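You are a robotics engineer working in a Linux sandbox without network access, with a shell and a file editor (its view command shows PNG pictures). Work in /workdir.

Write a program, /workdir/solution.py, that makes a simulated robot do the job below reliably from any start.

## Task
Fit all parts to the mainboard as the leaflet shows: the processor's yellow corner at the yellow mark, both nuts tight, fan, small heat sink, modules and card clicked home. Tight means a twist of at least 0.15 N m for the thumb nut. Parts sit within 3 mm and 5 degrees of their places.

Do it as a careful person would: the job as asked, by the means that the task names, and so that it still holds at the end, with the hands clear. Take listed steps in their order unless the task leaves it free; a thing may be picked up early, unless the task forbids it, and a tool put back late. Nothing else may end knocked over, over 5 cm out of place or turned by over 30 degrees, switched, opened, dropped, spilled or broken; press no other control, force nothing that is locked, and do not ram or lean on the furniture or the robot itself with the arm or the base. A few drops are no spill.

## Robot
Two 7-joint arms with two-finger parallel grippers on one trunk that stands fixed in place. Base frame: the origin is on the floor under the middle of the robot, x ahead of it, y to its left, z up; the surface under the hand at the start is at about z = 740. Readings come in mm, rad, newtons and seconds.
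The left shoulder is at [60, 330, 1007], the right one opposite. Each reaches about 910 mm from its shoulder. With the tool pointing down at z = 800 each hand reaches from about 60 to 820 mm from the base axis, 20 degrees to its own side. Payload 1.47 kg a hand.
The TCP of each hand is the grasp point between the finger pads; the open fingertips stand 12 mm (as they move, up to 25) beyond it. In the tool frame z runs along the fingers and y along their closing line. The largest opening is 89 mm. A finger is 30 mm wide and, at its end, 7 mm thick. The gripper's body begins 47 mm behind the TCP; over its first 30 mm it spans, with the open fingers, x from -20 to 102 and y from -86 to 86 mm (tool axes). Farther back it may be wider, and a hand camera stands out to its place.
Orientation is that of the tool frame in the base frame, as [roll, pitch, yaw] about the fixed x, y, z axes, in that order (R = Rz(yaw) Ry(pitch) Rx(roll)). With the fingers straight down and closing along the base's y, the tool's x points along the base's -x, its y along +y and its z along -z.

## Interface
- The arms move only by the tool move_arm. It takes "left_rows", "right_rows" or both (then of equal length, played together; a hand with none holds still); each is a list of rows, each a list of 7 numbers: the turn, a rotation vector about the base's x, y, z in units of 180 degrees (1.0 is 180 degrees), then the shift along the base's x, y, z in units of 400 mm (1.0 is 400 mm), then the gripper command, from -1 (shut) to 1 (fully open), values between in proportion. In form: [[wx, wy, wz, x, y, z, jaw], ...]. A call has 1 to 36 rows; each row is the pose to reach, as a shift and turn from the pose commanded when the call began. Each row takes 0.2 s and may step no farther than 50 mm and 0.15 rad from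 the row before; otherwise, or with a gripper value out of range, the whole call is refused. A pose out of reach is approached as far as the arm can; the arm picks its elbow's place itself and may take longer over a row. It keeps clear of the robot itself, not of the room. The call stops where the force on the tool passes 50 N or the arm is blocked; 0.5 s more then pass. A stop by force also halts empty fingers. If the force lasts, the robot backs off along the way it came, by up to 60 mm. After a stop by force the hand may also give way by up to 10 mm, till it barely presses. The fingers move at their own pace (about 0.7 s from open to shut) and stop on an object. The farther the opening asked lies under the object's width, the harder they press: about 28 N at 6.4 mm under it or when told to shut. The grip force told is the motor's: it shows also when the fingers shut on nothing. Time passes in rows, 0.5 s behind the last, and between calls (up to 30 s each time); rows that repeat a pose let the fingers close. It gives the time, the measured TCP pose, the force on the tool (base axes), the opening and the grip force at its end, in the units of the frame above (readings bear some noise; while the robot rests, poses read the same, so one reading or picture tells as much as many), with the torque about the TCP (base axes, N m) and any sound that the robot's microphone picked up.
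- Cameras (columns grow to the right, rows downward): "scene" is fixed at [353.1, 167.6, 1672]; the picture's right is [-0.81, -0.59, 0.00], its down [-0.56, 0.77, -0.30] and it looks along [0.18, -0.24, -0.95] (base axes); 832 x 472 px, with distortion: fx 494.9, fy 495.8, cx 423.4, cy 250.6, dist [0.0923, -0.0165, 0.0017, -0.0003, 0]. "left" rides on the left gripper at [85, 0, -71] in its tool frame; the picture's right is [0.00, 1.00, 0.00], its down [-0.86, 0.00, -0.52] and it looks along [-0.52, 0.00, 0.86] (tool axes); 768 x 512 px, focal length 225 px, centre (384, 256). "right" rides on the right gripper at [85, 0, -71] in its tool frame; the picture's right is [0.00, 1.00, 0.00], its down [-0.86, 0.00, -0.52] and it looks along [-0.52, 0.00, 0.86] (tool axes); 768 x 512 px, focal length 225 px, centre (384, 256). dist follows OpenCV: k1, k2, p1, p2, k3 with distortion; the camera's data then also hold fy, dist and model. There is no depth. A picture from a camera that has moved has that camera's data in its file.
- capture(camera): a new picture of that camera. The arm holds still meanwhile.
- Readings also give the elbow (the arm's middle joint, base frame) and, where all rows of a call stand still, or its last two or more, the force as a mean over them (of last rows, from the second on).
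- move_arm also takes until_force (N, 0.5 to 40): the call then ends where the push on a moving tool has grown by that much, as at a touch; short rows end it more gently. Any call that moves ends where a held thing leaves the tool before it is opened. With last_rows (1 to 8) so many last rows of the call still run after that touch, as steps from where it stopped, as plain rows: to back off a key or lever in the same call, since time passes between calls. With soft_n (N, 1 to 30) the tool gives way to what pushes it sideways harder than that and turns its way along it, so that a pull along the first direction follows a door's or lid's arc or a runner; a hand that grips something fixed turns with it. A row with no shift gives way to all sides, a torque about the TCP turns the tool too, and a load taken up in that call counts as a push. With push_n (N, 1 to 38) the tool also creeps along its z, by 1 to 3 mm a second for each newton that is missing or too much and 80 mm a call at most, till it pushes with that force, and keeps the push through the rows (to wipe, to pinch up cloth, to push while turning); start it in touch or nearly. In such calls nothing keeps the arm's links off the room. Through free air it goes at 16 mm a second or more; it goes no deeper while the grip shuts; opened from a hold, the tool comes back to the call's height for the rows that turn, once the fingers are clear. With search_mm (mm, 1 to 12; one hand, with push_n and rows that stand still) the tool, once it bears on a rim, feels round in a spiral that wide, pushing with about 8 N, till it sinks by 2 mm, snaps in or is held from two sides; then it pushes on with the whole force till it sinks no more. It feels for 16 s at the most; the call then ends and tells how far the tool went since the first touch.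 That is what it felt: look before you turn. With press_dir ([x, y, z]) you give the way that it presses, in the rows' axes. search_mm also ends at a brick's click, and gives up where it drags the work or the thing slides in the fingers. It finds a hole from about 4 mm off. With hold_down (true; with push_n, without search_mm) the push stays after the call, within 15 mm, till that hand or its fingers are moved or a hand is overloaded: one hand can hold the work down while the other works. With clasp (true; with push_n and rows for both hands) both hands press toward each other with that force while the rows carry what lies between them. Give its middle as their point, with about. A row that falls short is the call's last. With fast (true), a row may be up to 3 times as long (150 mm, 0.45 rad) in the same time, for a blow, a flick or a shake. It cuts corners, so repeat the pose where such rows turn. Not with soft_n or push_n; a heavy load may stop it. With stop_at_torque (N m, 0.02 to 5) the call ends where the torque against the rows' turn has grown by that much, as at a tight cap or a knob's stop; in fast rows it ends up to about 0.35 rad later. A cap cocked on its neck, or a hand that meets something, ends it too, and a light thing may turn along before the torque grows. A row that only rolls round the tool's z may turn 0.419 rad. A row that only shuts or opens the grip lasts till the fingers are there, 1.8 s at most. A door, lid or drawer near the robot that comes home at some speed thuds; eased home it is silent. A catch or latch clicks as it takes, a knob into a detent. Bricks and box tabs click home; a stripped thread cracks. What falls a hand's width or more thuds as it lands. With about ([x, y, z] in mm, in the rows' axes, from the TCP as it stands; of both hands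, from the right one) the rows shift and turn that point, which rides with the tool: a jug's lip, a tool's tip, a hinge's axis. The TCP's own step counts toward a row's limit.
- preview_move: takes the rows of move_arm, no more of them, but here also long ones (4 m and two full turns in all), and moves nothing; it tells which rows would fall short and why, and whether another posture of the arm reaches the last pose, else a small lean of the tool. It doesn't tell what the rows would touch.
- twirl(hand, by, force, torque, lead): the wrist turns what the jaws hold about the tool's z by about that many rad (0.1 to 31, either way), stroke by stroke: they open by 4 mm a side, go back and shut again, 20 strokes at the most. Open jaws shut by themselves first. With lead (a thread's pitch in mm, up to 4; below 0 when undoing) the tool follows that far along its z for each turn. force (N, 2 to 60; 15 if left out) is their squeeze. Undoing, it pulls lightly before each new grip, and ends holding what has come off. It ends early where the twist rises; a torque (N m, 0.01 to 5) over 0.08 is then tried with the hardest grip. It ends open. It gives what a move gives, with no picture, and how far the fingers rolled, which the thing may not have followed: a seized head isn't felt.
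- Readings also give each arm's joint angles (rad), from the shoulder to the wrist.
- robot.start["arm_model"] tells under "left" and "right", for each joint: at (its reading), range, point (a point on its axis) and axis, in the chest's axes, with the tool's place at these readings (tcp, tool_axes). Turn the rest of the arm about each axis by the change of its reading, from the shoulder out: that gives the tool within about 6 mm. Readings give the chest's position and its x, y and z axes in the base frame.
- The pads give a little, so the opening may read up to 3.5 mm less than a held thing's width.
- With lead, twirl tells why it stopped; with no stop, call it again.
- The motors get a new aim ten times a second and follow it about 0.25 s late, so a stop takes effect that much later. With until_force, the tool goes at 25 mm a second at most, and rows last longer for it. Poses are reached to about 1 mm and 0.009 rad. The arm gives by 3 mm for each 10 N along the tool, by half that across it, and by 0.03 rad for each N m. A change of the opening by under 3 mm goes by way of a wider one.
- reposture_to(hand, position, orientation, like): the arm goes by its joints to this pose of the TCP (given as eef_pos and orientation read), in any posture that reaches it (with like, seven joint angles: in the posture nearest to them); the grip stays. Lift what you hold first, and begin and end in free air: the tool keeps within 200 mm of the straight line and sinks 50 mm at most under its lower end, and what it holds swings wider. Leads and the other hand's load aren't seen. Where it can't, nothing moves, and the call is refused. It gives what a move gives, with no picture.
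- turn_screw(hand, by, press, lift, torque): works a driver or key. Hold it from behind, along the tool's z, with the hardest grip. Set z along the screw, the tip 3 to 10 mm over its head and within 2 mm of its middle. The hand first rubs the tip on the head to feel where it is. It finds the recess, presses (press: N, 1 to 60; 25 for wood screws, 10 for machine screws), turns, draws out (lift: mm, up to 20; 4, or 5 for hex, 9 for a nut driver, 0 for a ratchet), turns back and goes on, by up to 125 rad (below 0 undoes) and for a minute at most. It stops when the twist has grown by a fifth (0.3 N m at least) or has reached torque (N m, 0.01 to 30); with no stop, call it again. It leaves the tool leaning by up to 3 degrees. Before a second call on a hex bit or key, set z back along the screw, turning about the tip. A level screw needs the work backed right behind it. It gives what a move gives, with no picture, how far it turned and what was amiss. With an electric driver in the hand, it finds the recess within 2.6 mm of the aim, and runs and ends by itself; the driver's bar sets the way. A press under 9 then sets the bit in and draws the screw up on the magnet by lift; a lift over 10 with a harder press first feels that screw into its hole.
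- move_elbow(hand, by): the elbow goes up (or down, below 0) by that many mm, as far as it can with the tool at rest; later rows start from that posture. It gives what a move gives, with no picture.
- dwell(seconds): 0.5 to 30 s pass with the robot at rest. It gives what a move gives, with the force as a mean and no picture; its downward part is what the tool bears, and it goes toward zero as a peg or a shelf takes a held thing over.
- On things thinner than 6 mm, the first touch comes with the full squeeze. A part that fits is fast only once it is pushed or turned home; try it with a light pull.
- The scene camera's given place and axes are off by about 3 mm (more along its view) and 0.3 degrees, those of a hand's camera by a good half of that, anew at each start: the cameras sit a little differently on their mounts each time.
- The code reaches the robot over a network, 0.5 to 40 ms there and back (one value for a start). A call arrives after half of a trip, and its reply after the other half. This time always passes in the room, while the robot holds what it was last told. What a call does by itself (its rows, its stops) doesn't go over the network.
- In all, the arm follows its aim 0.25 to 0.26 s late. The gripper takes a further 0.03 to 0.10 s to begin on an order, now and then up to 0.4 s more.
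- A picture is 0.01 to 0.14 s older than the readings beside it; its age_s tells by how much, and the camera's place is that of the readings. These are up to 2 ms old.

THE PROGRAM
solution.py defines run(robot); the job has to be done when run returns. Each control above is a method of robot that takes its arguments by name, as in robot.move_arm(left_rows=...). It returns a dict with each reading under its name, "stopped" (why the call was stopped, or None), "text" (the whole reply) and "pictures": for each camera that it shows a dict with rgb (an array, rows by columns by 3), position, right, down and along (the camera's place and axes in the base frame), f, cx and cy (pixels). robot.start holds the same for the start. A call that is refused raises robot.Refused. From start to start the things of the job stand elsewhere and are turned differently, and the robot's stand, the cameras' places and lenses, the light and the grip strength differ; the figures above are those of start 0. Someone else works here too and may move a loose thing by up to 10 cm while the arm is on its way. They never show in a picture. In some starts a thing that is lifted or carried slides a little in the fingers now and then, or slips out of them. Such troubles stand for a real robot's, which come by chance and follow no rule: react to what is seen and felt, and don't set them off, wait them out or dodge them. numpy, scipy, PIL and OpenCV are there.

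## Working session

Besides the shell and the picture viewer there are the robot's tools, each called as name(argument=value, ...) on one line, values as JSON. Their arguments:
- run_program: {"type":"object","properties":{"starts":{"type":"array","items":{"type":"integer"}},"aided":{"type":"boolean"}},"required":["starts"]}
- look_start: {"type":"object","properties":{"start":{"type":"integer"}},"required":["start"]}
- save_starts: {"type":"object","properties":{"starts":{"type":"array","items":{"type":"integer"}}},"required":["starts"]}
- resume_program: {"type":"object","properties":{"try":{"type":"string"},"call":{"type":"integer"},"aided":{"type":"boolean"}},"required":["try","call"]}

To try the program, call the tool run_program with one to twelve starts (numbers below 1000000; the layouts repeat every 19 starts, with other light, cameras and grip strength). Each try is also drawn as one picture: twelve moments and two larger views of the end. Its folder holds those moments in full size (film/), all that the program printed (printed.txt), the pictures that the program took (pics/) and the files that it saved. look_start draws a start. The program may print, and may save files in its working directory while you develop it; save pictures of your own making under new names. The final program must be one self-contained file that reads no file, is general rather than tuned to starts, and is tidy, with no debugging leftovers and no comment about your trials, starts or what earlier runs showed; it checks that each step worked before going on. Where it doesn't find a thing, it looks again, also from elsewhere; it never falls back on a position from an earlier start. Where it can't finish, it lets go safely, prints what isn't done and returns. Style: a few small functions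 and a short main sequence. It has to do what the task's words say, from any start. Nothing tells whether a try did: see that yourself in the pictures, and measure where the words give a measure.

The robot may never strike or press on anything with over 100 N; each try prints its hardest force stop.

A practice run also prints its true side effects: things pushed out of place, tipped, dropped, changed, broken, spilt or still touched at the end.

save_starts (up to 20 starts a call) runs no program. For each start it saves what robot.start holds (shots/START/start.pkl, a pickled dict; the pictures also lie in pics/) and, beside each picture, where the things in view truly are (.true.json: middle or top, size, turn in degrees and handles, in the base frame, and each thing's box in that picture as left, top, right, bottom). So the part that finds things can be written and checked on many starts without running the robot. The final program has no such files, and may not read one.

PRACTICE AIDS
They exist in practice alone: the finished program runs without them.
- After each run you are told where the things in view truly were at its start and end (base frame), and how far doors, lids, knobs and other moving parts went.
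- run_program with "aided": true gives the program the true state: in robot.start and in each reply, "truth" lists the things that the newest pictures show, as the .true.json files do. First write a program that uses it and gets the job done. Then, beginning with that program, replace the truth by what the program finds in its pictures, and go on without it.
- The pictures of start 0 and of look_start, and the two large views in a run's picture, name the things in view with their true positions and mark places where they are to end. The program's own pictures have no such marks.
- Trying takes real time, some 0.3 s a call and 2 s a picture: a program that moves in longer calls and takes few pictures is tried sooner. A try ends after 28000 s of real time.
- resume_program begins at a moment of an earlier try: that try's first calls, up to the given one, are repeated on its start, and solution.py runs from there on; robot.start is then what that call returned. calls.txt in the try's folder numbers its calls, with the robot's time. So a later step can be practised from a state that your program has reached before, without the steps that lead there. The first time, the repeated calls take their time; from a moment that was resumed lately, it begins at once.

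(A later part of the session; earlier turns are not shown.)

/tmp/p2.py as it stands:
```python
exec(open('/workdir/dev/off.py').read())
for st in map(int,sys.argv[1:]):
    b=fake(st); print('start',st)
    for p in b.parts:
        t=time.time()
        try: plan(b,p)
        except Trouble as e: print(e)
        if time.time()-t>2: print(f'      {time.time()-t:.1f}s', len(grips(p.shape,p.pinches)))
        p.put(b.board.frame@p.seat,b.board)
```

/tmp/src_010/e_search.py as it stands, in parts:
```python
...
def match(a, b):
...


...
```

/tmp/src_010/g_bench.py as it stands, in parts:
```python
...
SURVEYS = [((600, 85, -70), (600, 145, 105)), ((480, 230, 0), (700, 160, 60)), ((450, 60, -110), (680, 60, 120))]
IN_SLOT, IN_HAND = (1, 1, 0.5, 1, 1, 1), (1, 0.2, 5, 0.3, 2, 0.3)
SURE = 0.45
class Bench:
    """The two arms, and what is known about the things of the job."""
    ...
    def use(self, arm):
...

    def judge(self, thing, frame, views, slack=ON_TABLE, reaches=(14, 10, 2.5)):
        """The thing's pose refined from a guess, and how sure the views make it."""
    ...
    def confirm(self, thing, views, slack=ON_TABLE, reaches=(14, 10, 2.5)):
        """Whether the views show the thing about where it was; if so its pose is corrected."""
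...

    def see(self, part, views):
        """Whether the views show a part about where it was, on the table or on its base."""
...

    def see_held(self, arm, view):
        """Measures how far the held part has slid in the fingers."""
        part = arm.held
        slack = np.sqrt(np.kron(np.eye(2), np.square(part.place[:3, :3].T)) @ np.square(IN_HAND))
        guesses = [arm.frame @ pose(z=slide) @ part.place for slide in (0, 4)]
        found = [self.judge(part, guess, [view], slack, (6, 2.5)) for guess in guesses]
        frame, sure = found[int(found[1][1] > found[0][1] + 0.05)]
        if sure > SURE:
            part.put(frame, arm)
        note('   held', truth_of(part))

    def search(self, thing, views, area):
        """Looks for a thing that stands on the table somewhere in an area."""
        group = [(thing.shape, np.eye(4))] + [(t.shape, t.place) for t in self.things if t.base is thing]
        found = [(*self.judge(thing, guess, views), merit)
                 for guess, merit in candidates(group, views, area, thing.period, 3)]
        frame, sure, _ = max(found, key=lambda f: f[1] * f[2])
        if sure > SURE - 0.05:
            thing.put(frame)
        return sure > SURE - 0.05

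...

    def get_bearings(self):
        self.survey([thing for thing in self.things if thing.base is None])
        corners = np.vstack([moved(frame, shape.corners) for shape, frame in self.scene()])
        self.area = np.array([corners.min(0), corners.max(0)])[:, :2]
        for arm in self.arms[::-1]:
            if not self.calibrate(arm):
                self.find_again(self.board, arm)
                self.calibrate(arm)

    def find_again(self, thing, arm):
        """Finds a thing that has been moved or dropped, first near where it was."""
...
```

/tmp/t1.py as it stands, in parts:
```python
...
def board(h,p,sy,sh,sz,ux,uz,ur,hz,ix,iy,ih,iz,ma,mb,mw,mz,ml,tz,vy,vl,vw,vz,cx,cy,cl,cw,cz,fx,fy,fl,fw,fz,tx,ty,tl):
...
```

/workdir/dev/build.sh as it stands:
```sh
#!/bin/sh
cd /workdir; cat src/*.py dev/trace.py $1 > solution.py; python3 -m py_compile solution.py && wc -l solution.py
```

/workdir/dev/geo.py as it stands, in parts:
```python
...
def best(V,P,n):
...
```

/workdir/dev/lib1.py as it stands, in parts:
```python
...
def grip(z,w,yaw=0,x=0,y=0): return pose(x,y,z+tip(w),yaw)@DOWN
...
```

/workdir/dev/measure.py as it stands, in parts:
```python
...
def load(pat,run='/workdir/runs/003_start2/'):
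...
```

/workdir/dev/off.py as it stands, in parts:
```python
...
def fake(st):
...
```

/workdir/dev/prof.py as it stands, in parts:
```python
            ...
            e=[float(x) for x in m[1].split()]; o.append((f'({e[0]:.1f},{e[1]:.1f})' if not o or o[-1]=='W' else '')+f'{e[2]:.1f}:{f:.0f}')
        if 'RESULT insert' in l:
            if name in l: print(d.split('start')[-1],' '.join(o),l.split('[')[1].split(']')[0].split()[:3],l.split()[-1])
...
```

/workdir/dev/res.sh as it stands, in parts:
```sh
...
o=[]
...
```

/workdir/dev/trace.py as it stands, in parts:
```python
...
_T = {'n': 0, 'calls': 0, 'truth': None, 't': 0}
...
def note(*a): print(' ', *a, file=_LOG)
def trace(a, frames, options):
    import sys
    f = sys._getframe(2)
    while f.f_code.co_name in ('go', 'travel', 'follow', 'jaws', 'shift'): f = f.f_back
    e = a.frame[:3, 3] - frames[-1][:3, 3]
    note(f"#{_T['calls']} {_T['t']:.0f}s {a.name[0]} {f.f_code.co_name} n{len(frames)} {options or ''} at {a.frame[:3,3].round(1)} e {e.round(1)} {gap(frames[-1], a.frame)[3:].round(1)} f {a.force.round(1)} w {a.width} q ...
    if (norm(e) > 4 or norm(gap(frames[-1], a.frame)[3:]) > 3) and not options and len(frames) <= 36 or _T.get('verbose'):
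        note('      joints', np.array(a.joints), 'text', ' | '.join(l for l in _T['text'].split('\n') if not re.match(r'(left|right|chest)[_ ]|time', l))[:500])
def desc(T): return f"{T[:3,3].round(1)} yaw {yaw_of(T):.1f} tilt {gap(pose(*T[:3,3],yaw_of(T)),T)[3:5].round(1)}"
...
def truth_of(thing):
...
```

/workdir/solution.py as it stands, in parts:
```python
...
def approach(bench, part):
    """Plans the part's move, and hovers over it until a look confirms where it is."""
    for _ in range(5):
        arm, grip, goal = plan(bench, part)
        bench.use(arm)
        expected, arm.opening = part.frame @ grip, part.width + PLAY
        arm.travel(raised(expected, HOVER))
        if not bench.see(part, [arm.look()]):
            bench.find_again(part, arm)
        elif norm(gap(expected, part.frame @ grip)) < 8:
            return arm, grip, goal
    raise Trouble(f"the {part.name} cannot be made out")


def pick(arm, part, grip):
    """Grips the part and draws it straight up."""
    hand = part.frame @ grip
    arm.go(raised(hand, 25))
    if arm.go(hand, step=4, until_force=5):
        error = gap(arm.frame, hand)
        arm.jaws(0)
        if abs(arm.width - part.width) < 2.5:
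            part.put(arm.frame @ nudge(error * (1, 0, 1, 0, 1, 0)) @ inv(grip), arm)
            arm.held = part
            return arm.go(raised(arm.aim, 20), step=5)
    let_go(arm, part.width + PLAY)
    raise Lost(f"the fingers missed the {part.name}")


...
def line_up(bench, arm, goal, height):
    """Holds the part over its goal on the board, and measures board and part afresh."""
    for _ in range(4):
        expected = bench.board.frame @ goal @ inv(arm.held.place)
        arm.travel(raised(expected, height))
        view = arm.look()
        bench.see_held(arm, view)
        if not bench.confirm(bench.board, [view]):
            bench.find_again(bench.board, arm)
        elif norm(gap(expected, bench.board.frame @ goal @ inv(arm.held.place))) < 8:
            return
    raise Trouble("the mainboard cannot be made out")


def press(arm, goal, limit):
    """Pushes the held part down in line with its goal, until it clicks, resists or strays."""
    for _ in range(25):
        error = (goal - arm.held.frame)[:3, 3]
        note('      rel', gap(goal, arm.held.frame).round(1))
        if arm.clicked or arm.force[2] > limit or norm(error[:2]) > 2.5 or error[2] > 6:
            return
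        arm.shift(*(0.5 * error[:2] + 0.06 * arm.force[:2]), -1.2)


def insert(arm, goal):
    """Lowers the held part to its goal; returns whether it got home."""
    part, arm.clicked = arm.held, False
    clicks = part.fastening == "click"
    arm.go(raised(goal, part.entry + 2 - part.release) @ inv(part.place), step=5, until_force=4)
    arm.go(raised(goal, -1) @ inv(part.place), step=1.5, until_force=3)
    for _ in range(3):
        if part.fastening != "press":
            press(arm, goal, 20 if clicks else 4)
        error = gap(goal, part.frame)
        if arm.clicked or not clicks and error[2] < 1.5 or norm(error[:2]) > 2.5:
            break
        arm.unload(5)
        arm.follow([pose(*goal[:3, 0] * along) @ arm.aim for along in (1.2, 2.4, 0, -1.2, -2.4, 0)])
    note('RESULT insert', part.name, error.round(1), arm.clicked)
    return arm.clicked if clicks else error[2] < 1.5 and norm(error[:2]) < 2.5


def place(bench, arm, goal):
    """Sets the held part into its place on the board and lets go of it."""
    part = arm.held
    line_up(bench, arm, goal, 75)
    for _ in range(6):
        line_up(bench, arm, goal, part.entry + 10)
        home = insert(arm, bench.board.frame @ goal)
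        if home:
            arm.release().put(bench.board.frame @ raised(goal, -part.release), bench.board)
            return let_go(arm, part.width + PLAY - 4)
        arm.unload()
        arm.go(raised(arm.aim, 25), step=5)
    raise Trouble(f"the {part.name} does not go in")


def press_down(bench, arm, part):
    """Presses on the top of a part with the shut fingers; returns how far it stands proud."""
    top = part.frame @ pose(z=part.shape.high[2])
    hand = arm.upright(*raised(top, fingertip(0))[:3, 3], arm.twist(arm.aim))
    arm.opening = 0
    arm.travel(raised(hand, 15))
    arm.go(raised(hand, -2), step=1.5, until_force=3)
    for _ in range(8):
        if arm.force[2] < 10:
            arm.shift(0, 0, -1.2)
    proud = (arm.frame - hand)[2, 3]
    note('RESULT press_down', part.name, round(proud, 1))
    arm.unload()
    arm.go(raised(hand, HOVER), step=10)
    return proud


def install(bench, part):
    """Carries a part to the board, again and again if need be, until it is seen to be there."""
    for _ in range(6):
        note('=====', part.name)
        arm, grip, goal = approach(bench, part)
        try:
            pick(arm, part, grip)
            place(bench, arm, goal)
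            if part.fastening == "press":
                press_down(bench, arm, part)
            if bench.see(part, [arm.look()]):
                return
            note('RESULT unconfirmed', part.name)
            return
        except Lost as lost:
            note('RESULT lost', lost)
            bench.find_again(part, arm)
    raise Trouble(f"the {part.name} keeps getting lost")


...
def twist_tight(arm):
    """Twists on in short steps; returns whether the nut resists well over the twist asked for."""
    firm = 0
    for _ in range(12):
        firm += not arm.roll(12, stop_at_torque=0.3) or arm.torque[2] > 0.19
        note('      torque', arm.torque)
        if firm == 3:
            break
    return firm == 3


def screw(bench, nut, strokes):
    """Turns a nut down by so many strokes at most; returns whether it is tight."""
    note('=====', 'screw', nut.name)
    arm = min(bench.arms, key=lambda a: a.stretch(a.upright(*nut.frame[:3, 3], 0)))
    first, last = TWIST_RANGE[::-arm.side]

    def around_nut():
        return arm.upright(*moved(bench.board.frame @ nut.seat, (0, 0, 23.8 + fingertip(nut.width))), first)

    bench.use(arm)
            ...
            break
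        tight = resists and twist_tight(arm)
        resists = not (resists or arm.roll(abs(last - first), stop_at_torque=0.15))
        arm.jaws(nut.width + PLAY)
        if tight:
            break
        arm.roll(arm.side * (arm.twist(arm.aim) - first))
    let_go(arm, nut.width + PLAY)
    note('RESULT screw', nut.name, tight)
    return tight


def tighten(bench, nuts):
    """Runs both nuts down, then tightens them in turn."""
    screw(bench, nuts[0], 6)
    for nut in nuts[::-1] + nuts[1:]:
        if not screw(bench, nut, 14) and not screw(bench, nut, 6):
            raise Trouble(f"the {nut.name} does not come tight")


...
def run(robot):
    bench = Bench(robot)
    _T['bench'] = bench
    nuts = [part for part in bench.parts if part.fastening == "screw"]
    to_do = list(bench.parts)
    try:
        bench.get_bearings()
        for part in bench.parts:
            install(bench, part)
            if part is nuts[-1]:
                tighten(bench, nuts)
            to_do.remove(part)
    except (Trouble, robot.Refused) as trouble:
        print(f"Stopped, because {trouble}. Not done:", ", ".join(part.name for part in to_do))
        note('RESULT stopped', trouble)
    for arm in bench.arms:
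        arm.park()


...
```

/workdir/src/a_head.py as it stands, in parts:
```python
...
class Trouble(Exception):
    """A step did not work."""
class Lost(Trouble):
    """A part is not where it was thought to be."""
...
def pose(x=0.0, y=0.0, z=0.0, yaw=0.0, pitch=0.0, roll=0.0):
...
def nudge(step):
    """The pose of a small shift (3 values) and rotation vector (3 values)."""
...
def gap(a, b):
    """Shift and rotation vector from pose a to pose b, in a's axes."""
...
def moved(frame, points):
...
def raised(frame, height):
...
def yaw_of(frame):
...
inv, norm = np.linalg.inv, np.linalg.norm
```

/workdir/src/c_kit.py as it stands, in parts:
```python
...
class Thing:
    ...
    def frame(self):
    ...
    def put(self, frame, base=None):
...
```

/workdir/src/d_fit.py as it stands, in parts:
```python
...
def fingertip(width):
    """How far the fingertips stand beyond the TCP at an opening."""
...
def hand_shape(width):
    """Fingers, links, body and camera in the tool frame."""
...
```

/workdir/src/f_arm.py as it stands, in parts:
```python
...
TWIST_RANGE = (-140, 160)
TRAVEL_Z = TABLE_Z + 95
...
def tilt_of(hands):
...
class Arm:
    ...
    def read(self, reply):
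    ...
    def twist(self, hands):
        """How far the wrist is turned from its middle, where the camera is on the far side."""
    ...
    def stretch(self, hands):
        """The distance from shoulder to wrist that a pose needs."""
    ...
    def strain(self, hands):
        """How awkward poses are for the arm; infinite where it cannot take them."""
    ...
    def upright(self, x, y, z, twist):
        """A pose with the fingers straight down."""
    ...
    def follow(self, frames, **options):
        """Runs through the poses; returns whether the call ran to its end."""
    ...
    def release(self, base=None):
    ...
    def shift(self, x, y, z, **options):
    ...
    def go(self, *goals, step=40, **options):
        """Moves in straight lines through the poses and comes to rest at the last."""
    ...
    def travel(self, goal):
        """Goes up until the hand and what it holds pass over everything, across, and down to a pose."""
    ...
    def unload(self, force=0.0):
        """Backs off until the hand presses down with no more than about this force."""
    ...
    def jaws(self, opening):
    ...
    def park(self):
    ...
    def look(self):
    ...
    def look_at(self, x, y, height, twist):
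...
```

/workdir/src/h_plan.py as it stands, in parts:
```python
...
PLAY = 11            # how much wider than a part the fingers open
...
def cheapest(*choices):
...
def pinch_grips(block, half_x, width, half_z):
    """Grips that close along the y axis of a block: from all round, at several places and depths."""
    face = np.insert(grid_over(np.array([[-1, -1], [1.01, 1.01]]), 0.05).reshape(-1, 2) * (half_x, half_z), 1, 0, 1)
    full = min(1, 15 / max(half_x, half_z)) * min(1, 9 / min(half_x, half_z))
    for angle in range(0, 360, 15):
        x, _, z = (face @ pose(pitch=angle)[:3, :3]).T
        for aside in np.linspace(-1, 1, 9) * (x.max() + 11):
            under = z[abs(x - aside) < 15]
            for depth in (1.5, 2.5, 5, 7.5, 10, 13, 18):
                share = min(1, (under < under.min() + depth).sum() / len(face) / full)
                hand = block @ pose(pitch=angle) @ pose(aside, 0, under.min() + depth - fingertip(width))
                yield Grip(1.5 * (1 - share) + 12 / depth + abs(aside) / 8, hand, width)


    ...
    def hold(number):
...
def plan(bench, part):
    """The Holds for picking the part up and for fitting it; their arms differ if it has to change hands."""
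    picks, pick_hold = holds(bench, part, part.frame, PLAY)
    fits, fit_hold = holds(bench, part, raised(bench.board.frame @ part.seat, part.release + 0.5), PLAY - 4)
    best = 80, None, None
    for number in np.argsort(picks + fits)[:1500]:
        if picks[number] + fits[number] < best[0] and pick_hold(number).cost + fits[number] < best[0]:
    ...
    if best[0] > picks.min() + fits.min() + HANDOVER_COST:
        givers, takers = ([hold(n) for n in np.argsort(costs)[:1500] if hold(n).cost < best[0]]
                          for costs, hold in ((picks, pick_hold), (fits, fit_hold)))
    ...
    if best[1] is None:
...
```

```bash
cd /workdir; dev/res.sh 009 17; grep -n 'plan\|RESULT' runs/009_start17/log.txt | cut -c1-200; cat > /tmp/p4.py <<'EOF'
exec(open('/workdir/dev/off.py').read())
for st in range(19):
    b=fake(st); o=f'{st:2d} board {b.board.frame[:2,3].round()} {yaw_of(b.board.frame):4.0f} '
    for p in b.parts:
        s=b.board.frame@p.seat
        o+=' '+p.name.replace('first ','').replace('second ','')[:3]+' '+'/'.join(f'{a.stretch(a.upright(*s[:2,3],s[2,3]+30,0)):.0f}' for a in b.arms)
    print(o)
b=fake(17); print([(t.name,t.frame[:2,3].round(),round(yaw_of(t.frame))) for t in b.things])
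EOF
export OMP_NUM_THREADS=1; python3 /tmp/p4.py
```

```text
[17] 
 0 board [491. -30.]    9  pro 458/473 lar 459/474 thu 504/509 thu 416/442 fan 461/476 sma 384/458 fla 537/495 clo 422/399 vid 485/435 mem 433/520 mem 425/539
 1 board [541. -25.]  -87  pro 510/537 lar 511/537 thu 489/570 thu 536/508 fan 513/539 sma 517/471 fla 518/611 clo 579/531 vid 558/580 mem 457/490 mem 437/473
 2 board [565. -25.]  -95  pro 529/558 lar 530/558 thu 503/584 thu 560/536 fan 532/560 sma 545/498 fla 528/627 clo 602/565 vid 574/605 mem 481/505 mem 462/485
 3 board [622. -76.]  -96  pro 557/634 lar 557/634 thu 535/660 thu 584/611 fan 560/636 sma 565/574 fla 563/702 clo 627/640 vid 604/681 mem 505/581 mem 485/561
 4 board [544.  19.]  -80  pro 538/514 lar 538/514 thu 519/549 thu 561/483 fan 541/516 sma 540/446 fla 550/589 clo 605/504 vid 587/555 mem 483/469 mem 462/453
 5 board [559. -33.]  -99  pro 520/558 lar 520/558 thu 491/582 thu 553/538 fan 522/561 sma 539/501 fla 513/625 clo 594/569 vid 562/607 mem 473/504 mem 456/483
 6 board [600. -29.]  -86  pro 559/588 lar 560/588 thu 541/619 thu 582/560 fan 562/590 sma 561/523 fla 572/661 clo 626/584 vid 609/632 mem 504/540 mem 483/522
 7 board [588. -36.]  -91  pro 545/582 lar 545/583 thu 523/611 thu 571/557 fan 547/585 sma 552/520 fla 551/653 clo 614/584 vid 592/628 mem 492/532 mem 472/513
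 8 board [662.  79.]  -92  pro 667/594 lar 668/594 thu 640/613 thu 698/579 fan 669/596 sma 682/542 fla 664/656 clo 740/613 vid 712/645 mem 618/537 mem 600/515
 9 board [624.  24.]  -92  pro 606/582 lar 606/583 thu 580/606 thu 635/563 fan 608/585 sma 618/526 fla 606/649 clo 677/594 vid 651/631 mem 555/528 mem 536/507
10 board [597.  58.]  -86  pro 603/542 lar 603/543 thu 579/570 thu 630/520 fan 605/545 sma 612/482 fla 606/612 clo 673/548 vid 649/589 mem 551/490 mem 531/470
11 board [597. -83.]  -98  pro 531/618 lar 532/618 thu 507/644 thu 560/596 fan 534/620 sma 542/559 fla 534/687 clo 602/625 vid 577/666 mem 480/565 mem 461/545
12 board [566. -16.]  -90  pro 536/553 lar 536/553 thu 513/582 thu 564/528 fan 538/555 sma 546/490 fla 540/624 clo 606/554 vid 582/598 mem 484/503 mem 465/484
13 board [550. -37.]  -94  pro 511/552 lar 511/553 thu 486/581 thu 541/528 fan 514/555 sma 524/491 fla 511/623 clo 583/556 vid 556/599 mem 461/501 mem 442/482
14 board [582.   7.]  -89  pro 561/554 lar 562/554 thu 538/583 thu 589/530 fan 564/557 sma 571/492 fla 565/625 clo 632/557 vid 608/600 mem 510/503 mem 490/484
15 board [553. -38.]  -86  pro 514/554 lar 514/554 thu 495/587 thu 538/524 fan 517/556 sma 518/487 fla 525/628 clo 581/546 vid 563/596 mem 460/508 mem 439/491
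16 board [589.  20.]  -95  pro 573/554 lar 574/555 thu 545/577 thu 606/536 fan 576/557 sma 591/498 fla 568/620 clo 647/567 vid 617/603 mem 526/499 mem 508/478
17 board [690. -32.]  -91  pro 638/667 lar 638/667 thu 618/693 thu 662/646 fan 640/669 sma 640/608 fla 649/735 clo 705/675 vid 687/715 mem 583/614 mem 562/593
18 board [561. -38.]  -91  pro 520/561 lar 521/562 thu 497/591 thu 548/535 fan 523/564 sma 529/498 fla 525/633 clo 590/561 vid 567/606 mem 468/512 mem 448/493
[('mainboard', array([690., -32.]), -91), ('parts holder', array([ 548., -231.]), -90), ('card holder', array([559., 138.]), -96), ('processor', array([ 504., -207.]), -90), ('large heat sink', array([ 810., -224.]), 10), ('first thumb nut', array([ 542., -261.]), -90), ('second thumb nut', array([ 496., -261.]), -90), ('fan', array([744., 121.]), -160), ('small heat sink', array([831.,  13.]), -109), ('flash module', array([ 602., -231.]), -90), ('clock cell', array([ 556., -205.]), -90), ('video card', array([555., 103.]), -6), ('first memory module', array([559., 138.]), -6), ('second memory module', array([563., 173.]), -6)]grep: /workdir/runs/009_start17/log.txt: No such file or directory
grep: runs/009_start17/log.txt: No such file or directory
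```

```bash
cd /workdir; python3 - <<'EOF'
s=open('src/h_plan.py').read()
s=s.replace("for angle in range(0, 360, 15):","for angle in range(0, 360, 10):")
s=s.replace("for number in np.argsort(picks + fits)[:1500]:","for number in np.argsort(picks + fits):")
s=s.replace("np.argsort(costs)[:1500] if hold(n).cost < best[0]]","np.argsort(costs)[:4000] if hold(n).cost < best[0]]")
open('src/h_plan.py','w').write(s)
EOF
export OMP_NUM_THREADS=1; python3 /tmp/p2.py 17 8 3
```

```text
start 17
  plan processor 13.1 [r 5.5 w40 tip [ 0.   8.5 -0.9] tilt 10 st 349 tw 17] [r 7.6 w40 tip [ 0.   8.5 -0.9] tilt 10 st 604 tw 29]
      4.2s 13608
  plan large heat sink 12.6 [r 7.3 w52 tip [-0.5  0.  10.4] tilt 10 st 636 tw -2] [r 5.3 w52 tip [-0.5  0.  10.4] tilt 10 st 619 tw -71]
      4.6s 8320
  plan first thumb nut 6.7 [r 2.9 w22 tip [ 0.   0.  14.5] tilt 0 st 412 tw -52] [r 3.8 w22 tip [ 0.   0.  14.5] tilt 0 st 620 tw 22]
      5.1s 9172
  plan second thumb nut 8.8 [r 3.9 w22 tip [-2.3  0.  14.8] tilt 10 st 361 tw -87] [r 4.8 w22 tip [-2.3  0.  14.8] tilt 10 st 624 tw 33]
  plan fan 11.5 [l 5.5 w50 tip [0.5 0.  4.7] tilt 10 st 604 tw 42] [l 6.0 w50 tip [0.5 0.  4.7] tilt 10 st 628 tw 32]
      3.6s 9072
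  plan small heat sink 16.4 [l 9.1 w26 tip [ 0.6  0.  10.1] tilt 30 st 634 tw 6] [l 7.4 w26 tip [ 0.6  0.  10.1] tilt 30 st 495 tw 41]
      2.7s 9072
  plan flash module 11.5 [r 4.6 w7 tip [-0.5  0.  22.2] tilt 10 st 469 tw -86] [r 6.9 w7 tip [-0.5  0.  22.2] tilt 10 st 635 tw -77]
      4.0s 13608
  plan clock cell 24.8 [l 12.0 w3 tip [  0.6 -14.7   0. ] tilt 35 st 561 tw -70] [l 12.8 w3 tip [  0.6 -14.7   0. ] tilt 35 st 632 tw -92]
      20.6s 9072
  plan video card 25.6 [l 8.0 w6 tip [ 0.4 -2.3 32.2] tilt 50 st 316 tw 67] [l 17.6 w6 tip [ 0.4 -2.3 32.2] tilt 50 st 647 tw -102]
      4.1s 13246
  plan first memory module 7.5 [l 3.4 w6 tip [ 0.   0.  14.2] tilt 2 st 462 tw 16] [l 4.1 w6 tip [ 0.   0.  14.2] tilt 0 st 614 tw -59]
      2.9s 8362
  plan second memory module 7.7 [l 3.7 w6 tip [ 0.   0.  14.2] tilt 2 st 454 tw 13] [l 4.0 w6 tip [ 0.   0.  14.2] tilt 0 st 594 tw -58]
start 8
  plan processor 12.2 [l 5.5 w40 tip [ 0.  0. -1.] tilt 0 st 566 tw 61] [l 6.7 w40 tip [ 0.  0. -1.] tilt 0 st 594 tw 20]
  plan large heat sink 12.6 [r 6.1 w52 tip [ 0.2  0.  13.5] tilt 20 st 602 tw 3] [r 6.5 w52 tip [ 0.2  0.  13.5] tilt 20 st 618 tw -68]
  plan first thumb nut 7.7 [l 3.9 w22 tip [ 0.   0.  14.5] tilt 0 st 632 tw 30] [l 3.8 w22 tip [ 0.   0.  14.5] tilt 0 st 615 tw 24]
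  plan second thumb nut 7.8 [l 4.2 w22 tip [ 0.   0.  14.5] tilt 0 st 610 tw 94] [l 3.6 w22 tip [ 0.   0.  14.5] tilt 0 st 580 tw 16]
  plan fan 11.1 [l 5.6 w50 tip [0.5 0.  4.7] tilt 10 st 618 tw 29] [l 5.6 w50 tip [0.5 0.  4.7] tilt 10 st 552 tw 23]
  plan small heat sink 10.8 [l 5.5 w26 tip [-0.   0.  10.5] tilt 0 st 597 tw 9] [l 5.4 w26 tip [-0.   0.  10.5] tilt 0 st 542 tw 15]
  plan flash module 12.5 [l 6.0 w7 tip [ 0.4  0.  23.9] tilt 20 st 568 tw -46] [l 6.5 w7 tip [ 0.4  0.  23.9] tilt 20 st 624 tw -80]
  plan clock cell 13.1 [l 6.1 w3 tip [ 1.8 -1.5  0. ] tilt 5 st 572 tw -35] [l 7.0 w3 tip [ 1.8 -1.5  0. ] tilt 5 st 607 tw -80]
      2.5s 9072
  plan video card 9.4 [l 4.0 w6 tip [ 0.7 -2.3 28.3] tilt 10 st 428 tw 6] [l 5.4 w6 tip [ 0.7 -2.3 28.3] tilt 10 st 630 tw -78]
  plan first memory module 7.2 [l 3.4 w6 tip [ 0.   0.  14.2] tilt 2 st 472 tw 1] [l 3.8 w6 tip [ 0.   0.  14.2] tilt 0 st 537 tw -68]
  plan second memory module 7.1 [l 3.4 w6 tip [ 0.   0.  14.2] tilt 2 st 472 tw -3] [l 3.7 w6 tip [ 0.   0.  14.2] tilt 0 st 515 tw -67]
start 3
  plan processor 10.9 [r 4.3 w40 tip [ 0.  0. -1.] tilt 0 st 357 tw 36] [r 6.6 w40 tip [ 0.  0. -1.] tilt 0 st 557 tw 30]
  plan large heat sink 8.0 [r 4.3 w52 tip [0.  0.  7.6] tilt 0 st 622 tw -41] [r 3.7 w52 tip [0.  0.  7.6] tilt 0 st 558 tw -60]
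  plan first thumb nut 5.9 [r 2.5 w22 tip [ 0.   0.  14.5] tilt 0 st 362 tw -3] [r 3.4 w22 tip [ 0.   0.  14.5] tilt 0 st 536 tw 25]
  plan second thumb nut 5.9 [r 2.3 w22 tip [ 0.   0.  14.5] tilt 0 st 322 tw 0] [r 3.7 w22 tip [ 0.   0.  14.5] tilt 0 st 585 tw 33]
  plan fan 10.8 [l 4.2 w50 tip [0. 0. 2.] tilt 0 st 605 tw -37] [l 6.6 w50 tip [0. 0. 2.] tilt 0 st 635 tw -61]
  plan small heat sink 13.1 [r 6.8 w26 tip [0.  0.  8.9] tilt 20 st 626 tw -1] [r 6.3 w26 tip [0.  0.  8.9] tilt 20 st 494 tw 47]
  plan flash module 6.8 [r 3.1 w7 tip [ 0.  0. 20.] tilt 0 st 429 tw -63] [r 3.8 w7 tip [ 0.  0. 20.] tilt 0 st 564 tw -68]
  plan clock cell 12.2 [r 5.3 w3 tip [-1.5  1.8 -0. ] tilt 5 st 389 tw -61] [r 6.9 w3 tip [-1.5  1.8 -0. ] tilt 5 st 614 tw -60]
  plan video card 8.1 [r 3.6 w6 tip [ 0.  -2.3 26.2] tilt 2 st 529 tw 47] [r 4.5 w6 tip [ 0.  -2.3 26.2] tilt 0 st 604 tw 117]
  plan first memory module 7.3 [l 3.3 w6 tip [ 0.   0.  14.2] tilt 2 st 455 tw 19] [l 3.9 w6 tip [ 0.   0.  14.2] tilt 0 st 581 tw -58]
  plan second memory module 7.1 [l 3.3 w6 tip [ 0.   0.  14.2] tilt 2 st 445 tw 16] [l 3.8 w6 tip [ 0.   0.  14.2] tilt 0 st 561 tw -57]
```

```bash
cd /workdir; cat > src/i_job.py <<'EOF'


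# ---------------------------------------------------------------- carrying

HOVER = 45
MEETING = (490, 0)


def behind(hand, distance):
    return hand @ pose(z=-distance)


def take(arm, part, grip):
    """Moves the open fingers onto the part and shuts them; returns whether they have it."""
    hand = part.frame @ grip.hand
    arm.go(behind(hand, 25))
    if arm.go(hand, step=4, until_force=5) and norm(gap(arm.frame, hand)) < 4:
        error = gap(arm.frame, hand)
        arm.jaws(0)
        if -3.5 < arm.width - grip.width < 2.5 and arm.width > grip.width / 2:
            part.put(arm.frame @ nudge(error * (1, 0, 1, 0, 1, 0)) @ inv(grip.hand), arm)
            arm.held, arm.span = part, grip.width
            return True
    let_go(arm, grip.width + PLAY)
    return False


def let_go(arm, opening, distance=HOVER):
    arm.unload()
    arm.jaws(opening)
    arm.go(behind(arm.aim, min(distance, 30)), step=10)
    arm.go(behind(arm.aim, max(0, distance - 30)))


def pick(bench, part):
    """Finds the part, grips it and draws it straight up; returns the Hold that it is to be fitted with."""
    for _ in range(5):
        first, last = plan(bench, part)
        arm = first.arm
        part.put(first.frame, part.base)
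        bench.use(arm)
        arm.opening = first.grip.width + PLAY
        arm.travel(behind(part.frame @ first.grip.hand, HOVER))
        if not bench.see(part, [arm.look()]):
            bench.find_again(part, arm)
        elif norm(gap(first.frame, part.frame)) < 8:
            if not take(arm, part, first.grip):
                raise Lost(f"the fingers missed the {part.name}")
            arm.go(raised(arm.aim, 20), step=5)
            return last
    raise Trouble(f"the {part.name} cannot be made out")


def meeting_pose(hands):
    """A pose of the part above the table that suits both arms, given each arm's hand in the part's frame."""
    (right, first), (left, second) = sorted(hands, key=lambda pair: pair[0].side)
    level = nudge(np.r_[0, 0, 0, Rotation.align_vectors([[0, 1, 0]], [first[:3, 2] - second[:3, 2]])[0].as_rotvec(True)])
    corners = np.vstack([moved(hand, hand_shape(20).corners) for hand in (first, second)])
    choices = []
    for pitch, roll, yaw in itertools.product(range(0, 360, 15), (-20, 0, 20), (-30, 0, 30)):
        frame = pose(*MEETING, 0, yaw, 0, roll) @ pose(pitch=pitch) @ level
        frame = raised(frame, TRAVEL_Z - moved(frame, corners)[:, 2].min())
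        choices.append((sum(arm.strain(frame @ hand) + (tilt_of(frame @ hand) / 45) ** 2 for arm, hand in hands), frame))
    return cheapest(*choices)[1]


def hand_over(bench, giver, taker, grip):
    """Passes the held part from one hand to the other."""
    part = giver.held
    giver.travel(meeting_pose([(giver, inv(part.place)), (taker, grip.hand)]) @ inv(part.place))
    taker.opening = grip.width + PLAY
    taker.travel(behind(part.frame @ grip.hand, 130))
    for _ in range(3):
        taker.go(behind(part.frame @ grip.hand, 35))
        bench.see_held(giver, [giver.look(), taker.look()], LOOSE_IN_HAND)
        if take(taker, part, grip):
            giver.held = None
            let_go(giver, giver.span + PLAY, 130)
            return giver.park()
    taker.go(behind(taker.aim, 90))
    raise Trouble(f"the {part.name} does not change hands")


def set_down(arm, hand):
    """Lowers what the arm holds until it bears, and lets go of it."""
    arm.travel(raised(hand, 30))
    arm.go(raised(hand, -30), step=3, until_force=3)
    arm.release()
    let_go(arm, arm.span + PLAY)


# ---------------------------------------------------------------- fitting

def line_up(bench, arm, goal, height, slack):
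    """Holds the part over its goal on the board, and measures board and part afresh."""
    for _ in range(4):
        expected = bench.board.frame @ goal @ inv(arm.held.place)
        arm.travel(raised(expected, height))
        view = arm.look()
        bench.see_held(arm, [view], slack)
        if not bench.confirm(bench.board, [view]):
            bench.find_again(bench.board, arm)
        elif norm(gap(expected, bench.board.frame @ goal @ inv(arm.held.place))) < 8:
            return
    raise Trouble("the mainboard cannot be made out")


def press(arm, goal, limit):
    """Pushes the held part down in line with its goal, until it clicks, resists or strays."""
    for _ in range(25):
        error = (goal - arm.held.frame)[:3, 3]
        note('      rel', (-error).round(1))
        if arm.clicked or arm.force[2] > limit or norm(error[:2]) > 2.5 or error[2] > 9:
            return
        arm.shift(*(0.5 * error[:2] + 0.06 * arm.force[:2]), -1.2)


def insert(arm, goal):
    """Lowers the held part to its goal; returns whether it got home."""
    part, arm.clicked = arm.held, False
    clicks = part.fastening == "click"
    arm.go(raised(goal, part.entry + 2 - part.release) @ inv(part.place), step=5, until_force=4)
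    arm.go(raised(goal, -1) @ inv(part.place), step=1.5, until_force=3)
    if part.fastening != "press":
        press(arm, goal, part.push)
    error = (part.frame - goal)[:3, 3]
    note('RESULT insert', part.name, error.round(1), arm.clicked)
    return arm.clicked if clicks else error[2] < 2.5 and norm(error[:2]) < 2.5


def place(bench, arm, goal, slack):
    """Sets the held part into its place on the board and lets go of it."""
    part = arm.held
    line_up(bench, arm, goal, 75, slack)
    for _ in range(6):
        line_up(bench, arm, goal, part.entry + 10, slack)
        if insert(arm, bench.board.frame @ goal):
            arm.release().put(bench.board.frame @ raised(goal, -part.release - 0.5), bench.board)
            return let_go(arm, arm.span + PLAY - 4)
        arm.unload()
        arm.go(raised(arm.aim, 25), step=5)
    raise Trouble(f"the {part.name} does not go in")


def press_down(bench, arm, part):
    """Presses on the top of a part with the shut fingers; returns how far it stands proud."""
    top = part.frame @ pose(z=part.shape.high[2])
    hand = arm.upright(*raised(top, fingertip(0))[:3, 3], arm.twist(arm.aim))
    arm.opening = 0
    arm.travel(raised(hand, 15))
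    arm.go(raised(hand, -2), step=1.5, until_force=3)
    for _ in range(8):
        if arm.force[2] < 10:
            arm.shift(0, 0, -1.2)
    proud = (arm.frame - hand)[2, 3]
    note('RESULT press_down', part.name, round(proud, 1))
    arm.unload()
    arm.go(raised(hand, HOVER), step=10)
    return proud


def install(bench, part):
    """Carries a part to the board, again and again if need be, until it is there."""
    for _ in range(6):
        note('=====', part.name)
        try:
            hold, slack = pick(bench, part), IN_HAND
            arm, goal = part.base, inv(bench.board.frame) @ hold.frame
            if arm is not hold.arm:
                hand_over(bench, arm, hold.arm, hold.grip)
                arm, slack = hold.arm, LOOSE_IN_HAND
            place(bench, arm, goal, slack)
            if part.fastening == "press":
                press_down(bench, arm, part)
            if not bench.see(part, [arm.look()]):
                note('RESULT unconfirmed', part.name)
            return
        except Lost as lost:
            note('RESULT lost', lost)
            bench.find_again(part, min(bench.arms, key=lambda a: a.stretch(a.upright(*part.frame[:3, 3], 0))))
    raise Trouble(f"the {part.name} keeps getting lost")


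# ---------------------------------------------------------------- nuts

KNOB = 21.6


def twist_tight(arm):
    """Twists on in short steps; returns whether the nut resists well over the twist asked for."""
    firm = 0
    for _ in range(12):
        firm += not arm.roll(12, stop_at_torque=0.3) or arm.torque[2] > 0.19
        note('      torque', arm.torque)
        if firm == 3:
            break
    return firm == 3


def screw(bench, nut, strokes):
    """Turns a nut down by so many strokes at most; returns whether it is tight."""
    note('=====', 'screw', nut.name)
    arm = min(bench.arms, key=lambda a: a.stretch(a.upright(*nut.frame[:3, 3], 0)))
    first, last = TWIST_RANGE[::-arm.side]

    def around_nut():
        return arm.upright(*moved(bench.board.frame @ nut.seat, (0, 0, 23.8 + fingertip(KNOB))), first)

    bench.use(arm)
    arm.opening = KNOB + PLAY
    arm.travel(raised(around_nut(), HOVER))
    if not bench.confirm(bench.board, [arm.look()]):
        bench.find_again(bench.board, arm)
        arm.travel(raised(around_nut(), HOVER))
    resists = tight = False
    for _ in range(strokes):
        if not arm.go(around_nut(), step=4, until_force=6):
            break
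        arm.jaws(0)
        if abs(arm.width - KNOB) > 2.5:
            break
        tight = resists and twist_tight(arm)
        resists = not (resists or arm.roll(abs(last - first), stop_at_torque=0.15))
        arm.jaws(KNOB + PLAY)
        if tight:
            break
        arm.roll(arm.side * (arm.twist(arm.aim) - first))
    let_go(arm, KNOB + PLAY)
    note('RESULT screw', nut.name, tight)
    return tight


def tighten(bench, nuts):
    """Runs both nuts down, then tightens them in turn."""
    screw(bench, nuts[0], 6)
    for nut in nuts[::-1] + nuts[1:]:
        if not screw(bench, nut, 14) and not screw(bench, nut, 6):
            raise Trouble(f"the {nut.name} does not come tight")


# ---------------------------------------------------------------- the job

def run(robot):
    bench = Bench(robot)
    _T['bench'] = bench
    nuts = [part for part in bench.parts if part.fastening == "screw"]
    to_do = list(bench.parts)
    try:
        bench.get_bearings()
        for part in bench.parts:
            install(bench, part)
            if part is nuts[-1]:
                tighten(bench, nuts)
            to_do.remove(part)
    except (Trouble, robot.Refused) as trouble:
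        print(f"Stopped, because {trouble}. Not done:", ", ".join(part.name for part in to_do))
        note('RESULT stopped', trouble)
    for arm in bench.arms:
        arm.park()
EOF
python3 - <<'EOF'
s=open('/workdir/src/g_bench.py').read()
s=s.replace("IN_SLOT, IN_HAND = (1, 1, 0.5, 1, 1, 1), (1, 0.2, 5, 0.3, 2, 0.3)","IN_SLOT, IN_HAND, LOOSE_IN_HAND = (1, 1, 0.5, 1, 1, 1), (0.05, 0.05, 5, 0.05, 0.05, 0.05), (2, 2, 3, 2, 2, 2)")
old=s[s.index("    def see_held"):s.index("    def search")]
new='''    def see_held(self, arm, views, slack):
        """Measures how far the held part has slid in the fingers."""
        part = arm.held
        slack = np.sqrt(np.kron(np.eye(2), np.square(part.frame[:3, :3].T)) @ np.square(slack))
        found = [self.judge(part, raised(part.frame, -slide), views, slack, (6, 2.5)) for slide in (0, 4)]
        frame, sure = found[int(found[1][1] > found[0][1] + 0.05)]
        if sure > SURE:
            part.put(frame, arm)
        note('   held', truth_of(part))

'''
s=s.replace(old,new)
s=s.replace("""    def get_bearings(self):
""","""    def get_bearings(self):
        for arm in self.arms:
            if abs(arm.joints[6]) > 1.5:
                arm.roll(arm.side * math.degrees(arm.joints[6]))
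""")
open('/workdir/src/g_bench.py','w').write(s)
EOF
grep -n "q7" runs/011_start16/log.txt | head -4; python3 -c "
import pickle
for s in range(19):
    d=pickle.load(open(f'/workdir/shots/{s}/start.pkl','rb')); print(s, d['left_eef_pos'], d['left_joint angles'][6], d['right_joint angles'][6])"
```

```text
1:  #1 2s r roll n7  at [ 449.3 -115.5 1048.2] e [ 1.1 -0.6  0.6] [-0.  -0.2  0.3] f [-0.4  0.2 -0.4] w 89.1 q7 -0.01 tw -1 st 468  
3:  #2 4s r park n9  at [ 401.  -319.4  960.7] e [1.  0.6 0.7] [-0.1  0.  -0.4] f [-0.1 -0.1 -0.4] w 89.1 q7 0.07 tw -1 st 332  
5:  #3 6s l roll n7  at [541.1 348.7 991.5] e [ 0.5  0.8 -0.8] [-0.2 -0.1 -0.2] f [-0.5  1.5  0. ] w 88.7 q7 -0.44 tw -32 st 467  
7:  #4 8s l park n7  at [400.3 320.2 961.2] e [0.3 0.2 1.2] [ 0.3  0.2 -0. ] f [-0.7 -0.3 -0.3] w 88.7 q7 -0.12 tw -32 st 331  
0 [492.9, 205.9, 995.6] -2.539 -2.421
1 [415.4, 204.1, 1073.3] -2.714 -2.632
2 [445.6, 230.7, 1054.7] -2.623 -2.433
3 [425.7, 181.6, 1048.9] -2.686 -2.361
4 [405.1, 223.7, 1069.6] -2.733 -2.477
5 [410.9, 212.8, 1058.9] -2.719 -2.419
6 [428.2, 175.1, 1006.3] -2.683 -2.609
7 [422.2, 190.1, 1032.9] -2.695 -2.81
8 [414.0, 207.0, 1022.2] -2.712 -2.616
9 [422.0, 189.3, 1018.5] -2.695 -2.436
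10 [448.7, 305.2, 1079.7] -2.74 -2.695
11 [488.5, 216.0, 1002.7] -2.449 -2.78
12 [436.7, 153.9, 1052.2] -2.658 -2.398
13 [429.2, 173.6, 1073.9] -2.679 -2.752
14 [412.0, 211.1, 1052.1] -2.372 -2.618
15 [461.3, 227.0, 1030.7] -2.632 -2.429
16 [540.6, 347.9, 992.3] -2.618 -2.623
17 [500.9, 189.0, 979.9] -2.833 -2.407
18 [441.1, 140.1, 997.1] -2.646 -2.466
```

```bash
cd /workdir; python3 - <<'EOF'
s=open('/workdir/src/g_bench.py').read()
s=s.replace("""            if abs(arm.joints[6]) > 1.5:
                arm.roll(arm.side * math.degrees(arm.joints[6]))
""","""            arm.roll(arm.side * math.degrees(arm.joints[6]))
""")
open('/workdir/src/g_bench.py','w').write(s)
EOF
cat > dev/slippy.py <<'EOF'


STARTS = {492.9: 0, 415.4: 1, 445.6: 2, 425.7: 3, 405.1: 4, 410.9: 5, 428.2: 6, 422.2: 7, 414.0: 8, 422.0: 9, 448.7: 10, 488.5: 11, 436.7: 12, 429.2: 13, 412.0: 14, 461.3: 15, 540.6: 16, 500.9: 17, 441.1: 18}
def which_start(robot):
    x, y, z = robot.start['left_eef_pos']
    return min(STARTS.items(), key=lambda kv: abs(kv[0] - x) + (kv[1] in (7, 9)) * (abs(z - {7: 1032.9, 9: 1018.5}.get(kv[1], z)) > 5))[1]

class Slippy:
    """Practice only: lets a carried part fall in a long move."""
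    def __init__(s, robot, seed):
        s.robot, s.armed, s.rng = robot, False, np.random.default_rng(seed)
    def __getattr__(s, n): return getattr(s.robot, n)
    def move_arm(s, **kw):
        key = 'left_rows' if 'left_rows' in kw else 'right_rows'; rows = kw[key]
        arm = [a for a in _T['bench'].arms if key.startswith(a.name)][0]
        if s.armed and arm.held and len(rows) >= 6 and len(kw) == 1 and norm(rows[-1][3:5]) > 0.15:
            s.armed = False
            k = int(s.rng.integers(0, len(rows) - 3)); n = min(len(rows), k + 6)
            rows = [r[:6] + [min(1, (arm.span + 25) / 44.5 - 1)] if i >= k else r for i, r in enumerate(rows[:n])]
            note('RESULT induced', arm.held.name, k, len(kw[key]))
            s.robot.move_arm(**{key: rows}); _T['calls'] += 1
            rep = dict(s.robot.move_arm(**{key: [[0] * 6 + [-1]]}))
            rep['stopped'] = 'the held thing left the tool'
            return rep
        return s.robot.move_arm(**kw)
EOF
cat dev/slippy.py > /tmp/x12.py; cat >> /tmp/x12.py <<'EOF'

_run0 = run
def insert(arm, goal):
    part, arm.clicked = arm.held, False
    clicks = part.fastening == "click"
    first = _T.get('last') is not part; _T['last'] = part
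    off = np.zeros(2)
    if first and part.fastening != 'press':
        a = _T['rng'].uniform(0, 6.28); off = _T['off'] * np.array([math.cos(a), math.sin(a)])
    aim = pose(*off) @ goal
    arm.go(raised(aim, part.entry + 2 - part.release) @ inv(part.place), step=5, until_force=4)
    arm.go(raised(aim, -1) @ inv(part.place), step=1.5, until_force=3)
    note('EXP', part.name, 'off', (off @ goal[:2, :3]).round(1), 'touch', gap(goal, part.frame).round(1), arm.clicked)
    if part.fastening != "press" and not arm.clicked and (clicks or (part.frame - goal)[2, 3] > 1.5):
        t0 = _T['t']
        arm.follow([arm.aim] * 2, push_n=max(part.push, 8), search_mm=4, press_dir=[0, 0, -1]); arm.aim = arm.frame
        note('EXP   search', f"{_T['t'] - t0:.0f}s", gap(goal, part.frame).round(1), arm.force.round(1), arm.clicked, arm.stopped, '||', ' | '.join(l for l in _T['text'].split('\n') if not re.match(r'(left|right|chest)[_ ]|time', l))[:400])
    error = (part.frame - goal)[:3, 3]
    note('RESULT insert', part.name, error.round(1), arm.clicked)
    return arm.clicked if clicks else error[2] < 2.5 and norm(error[:2]) < 2.5

def run(robot):
    st = which_start(robot); note('start', st)
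    if st in (0, 2, 4, 13):
        _T['rng'] = np.random.default_rng(st); _T['off'] = {0: 1.5, 2: 2.2, 4: 3.0, 13: 2.2}[st]
        return _run0(robot)
    robot = Slippy(robot, st); bench = Bench(robot); _T['bench'] = bench
    bench.get_bearings()
    order = list(bench.parts); robot.rng.shuffle(order)
    for part in order:
        try:
            hold = pick(bench, part); arm = part.base; a = part.frame[:2, 3]
            robot.armed = True
            try: arm.travel(raised(hold.frame, 75) @ inv(part.place))
            except Lost: pass
            if arm.held: arm.release(); arm.jaws(arm.span + 20)
            robot.armed = False
            b = part.frame[:2, 3]; part.place = None; part.base = None
            n0 = _T['n'] + 1; s = 1 if arm.twist(arm.aim) > 0 else -1
            key = part.name.replace('first ', '').replace('second ', ''); seen = []
            for p, tw in ((b, 80 * s), ((a + b) / 2, 0), (a, -80 * s)):
                v = arm.look_at(*p, 190, tw)
                seen += [t for t in v.truth if t['name'] in (key, 'processor ' + key)]
            done = _T.setdefault('dropped', [])
            others = [moved(t.frame, (t.shape.low + t.shape.high) / 2) for t in bench.parts if t.known and t.shape is part.shape] + [c for n, c in done if n == key]
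            seen = [t for t in seen if all(norm(np.array(t['centre']) - o) > 6 for o in others)]
            if seen:
                c = np.array(seen[-1]['centre']); done.append((key, c))
                for tw in (-100 * s, 0, 100 * s):
                    arm.look_at(*c[:2], 110, tw)
            note('DROP', json.dumps(dict(name=part.name, a=a.tolist(), b=b.tolist(), first=n0, last=_T['n'], truth=seen[-1] if seen else None)))
        except (Trouble, robot.Refused) as e:
            note('RESULT failed', part.name, e)
    for arm in bench.arms: arm.park()
import json
EOF
dev/build.sh /tmp/x12.py
```

```text
1326 solution.py
```

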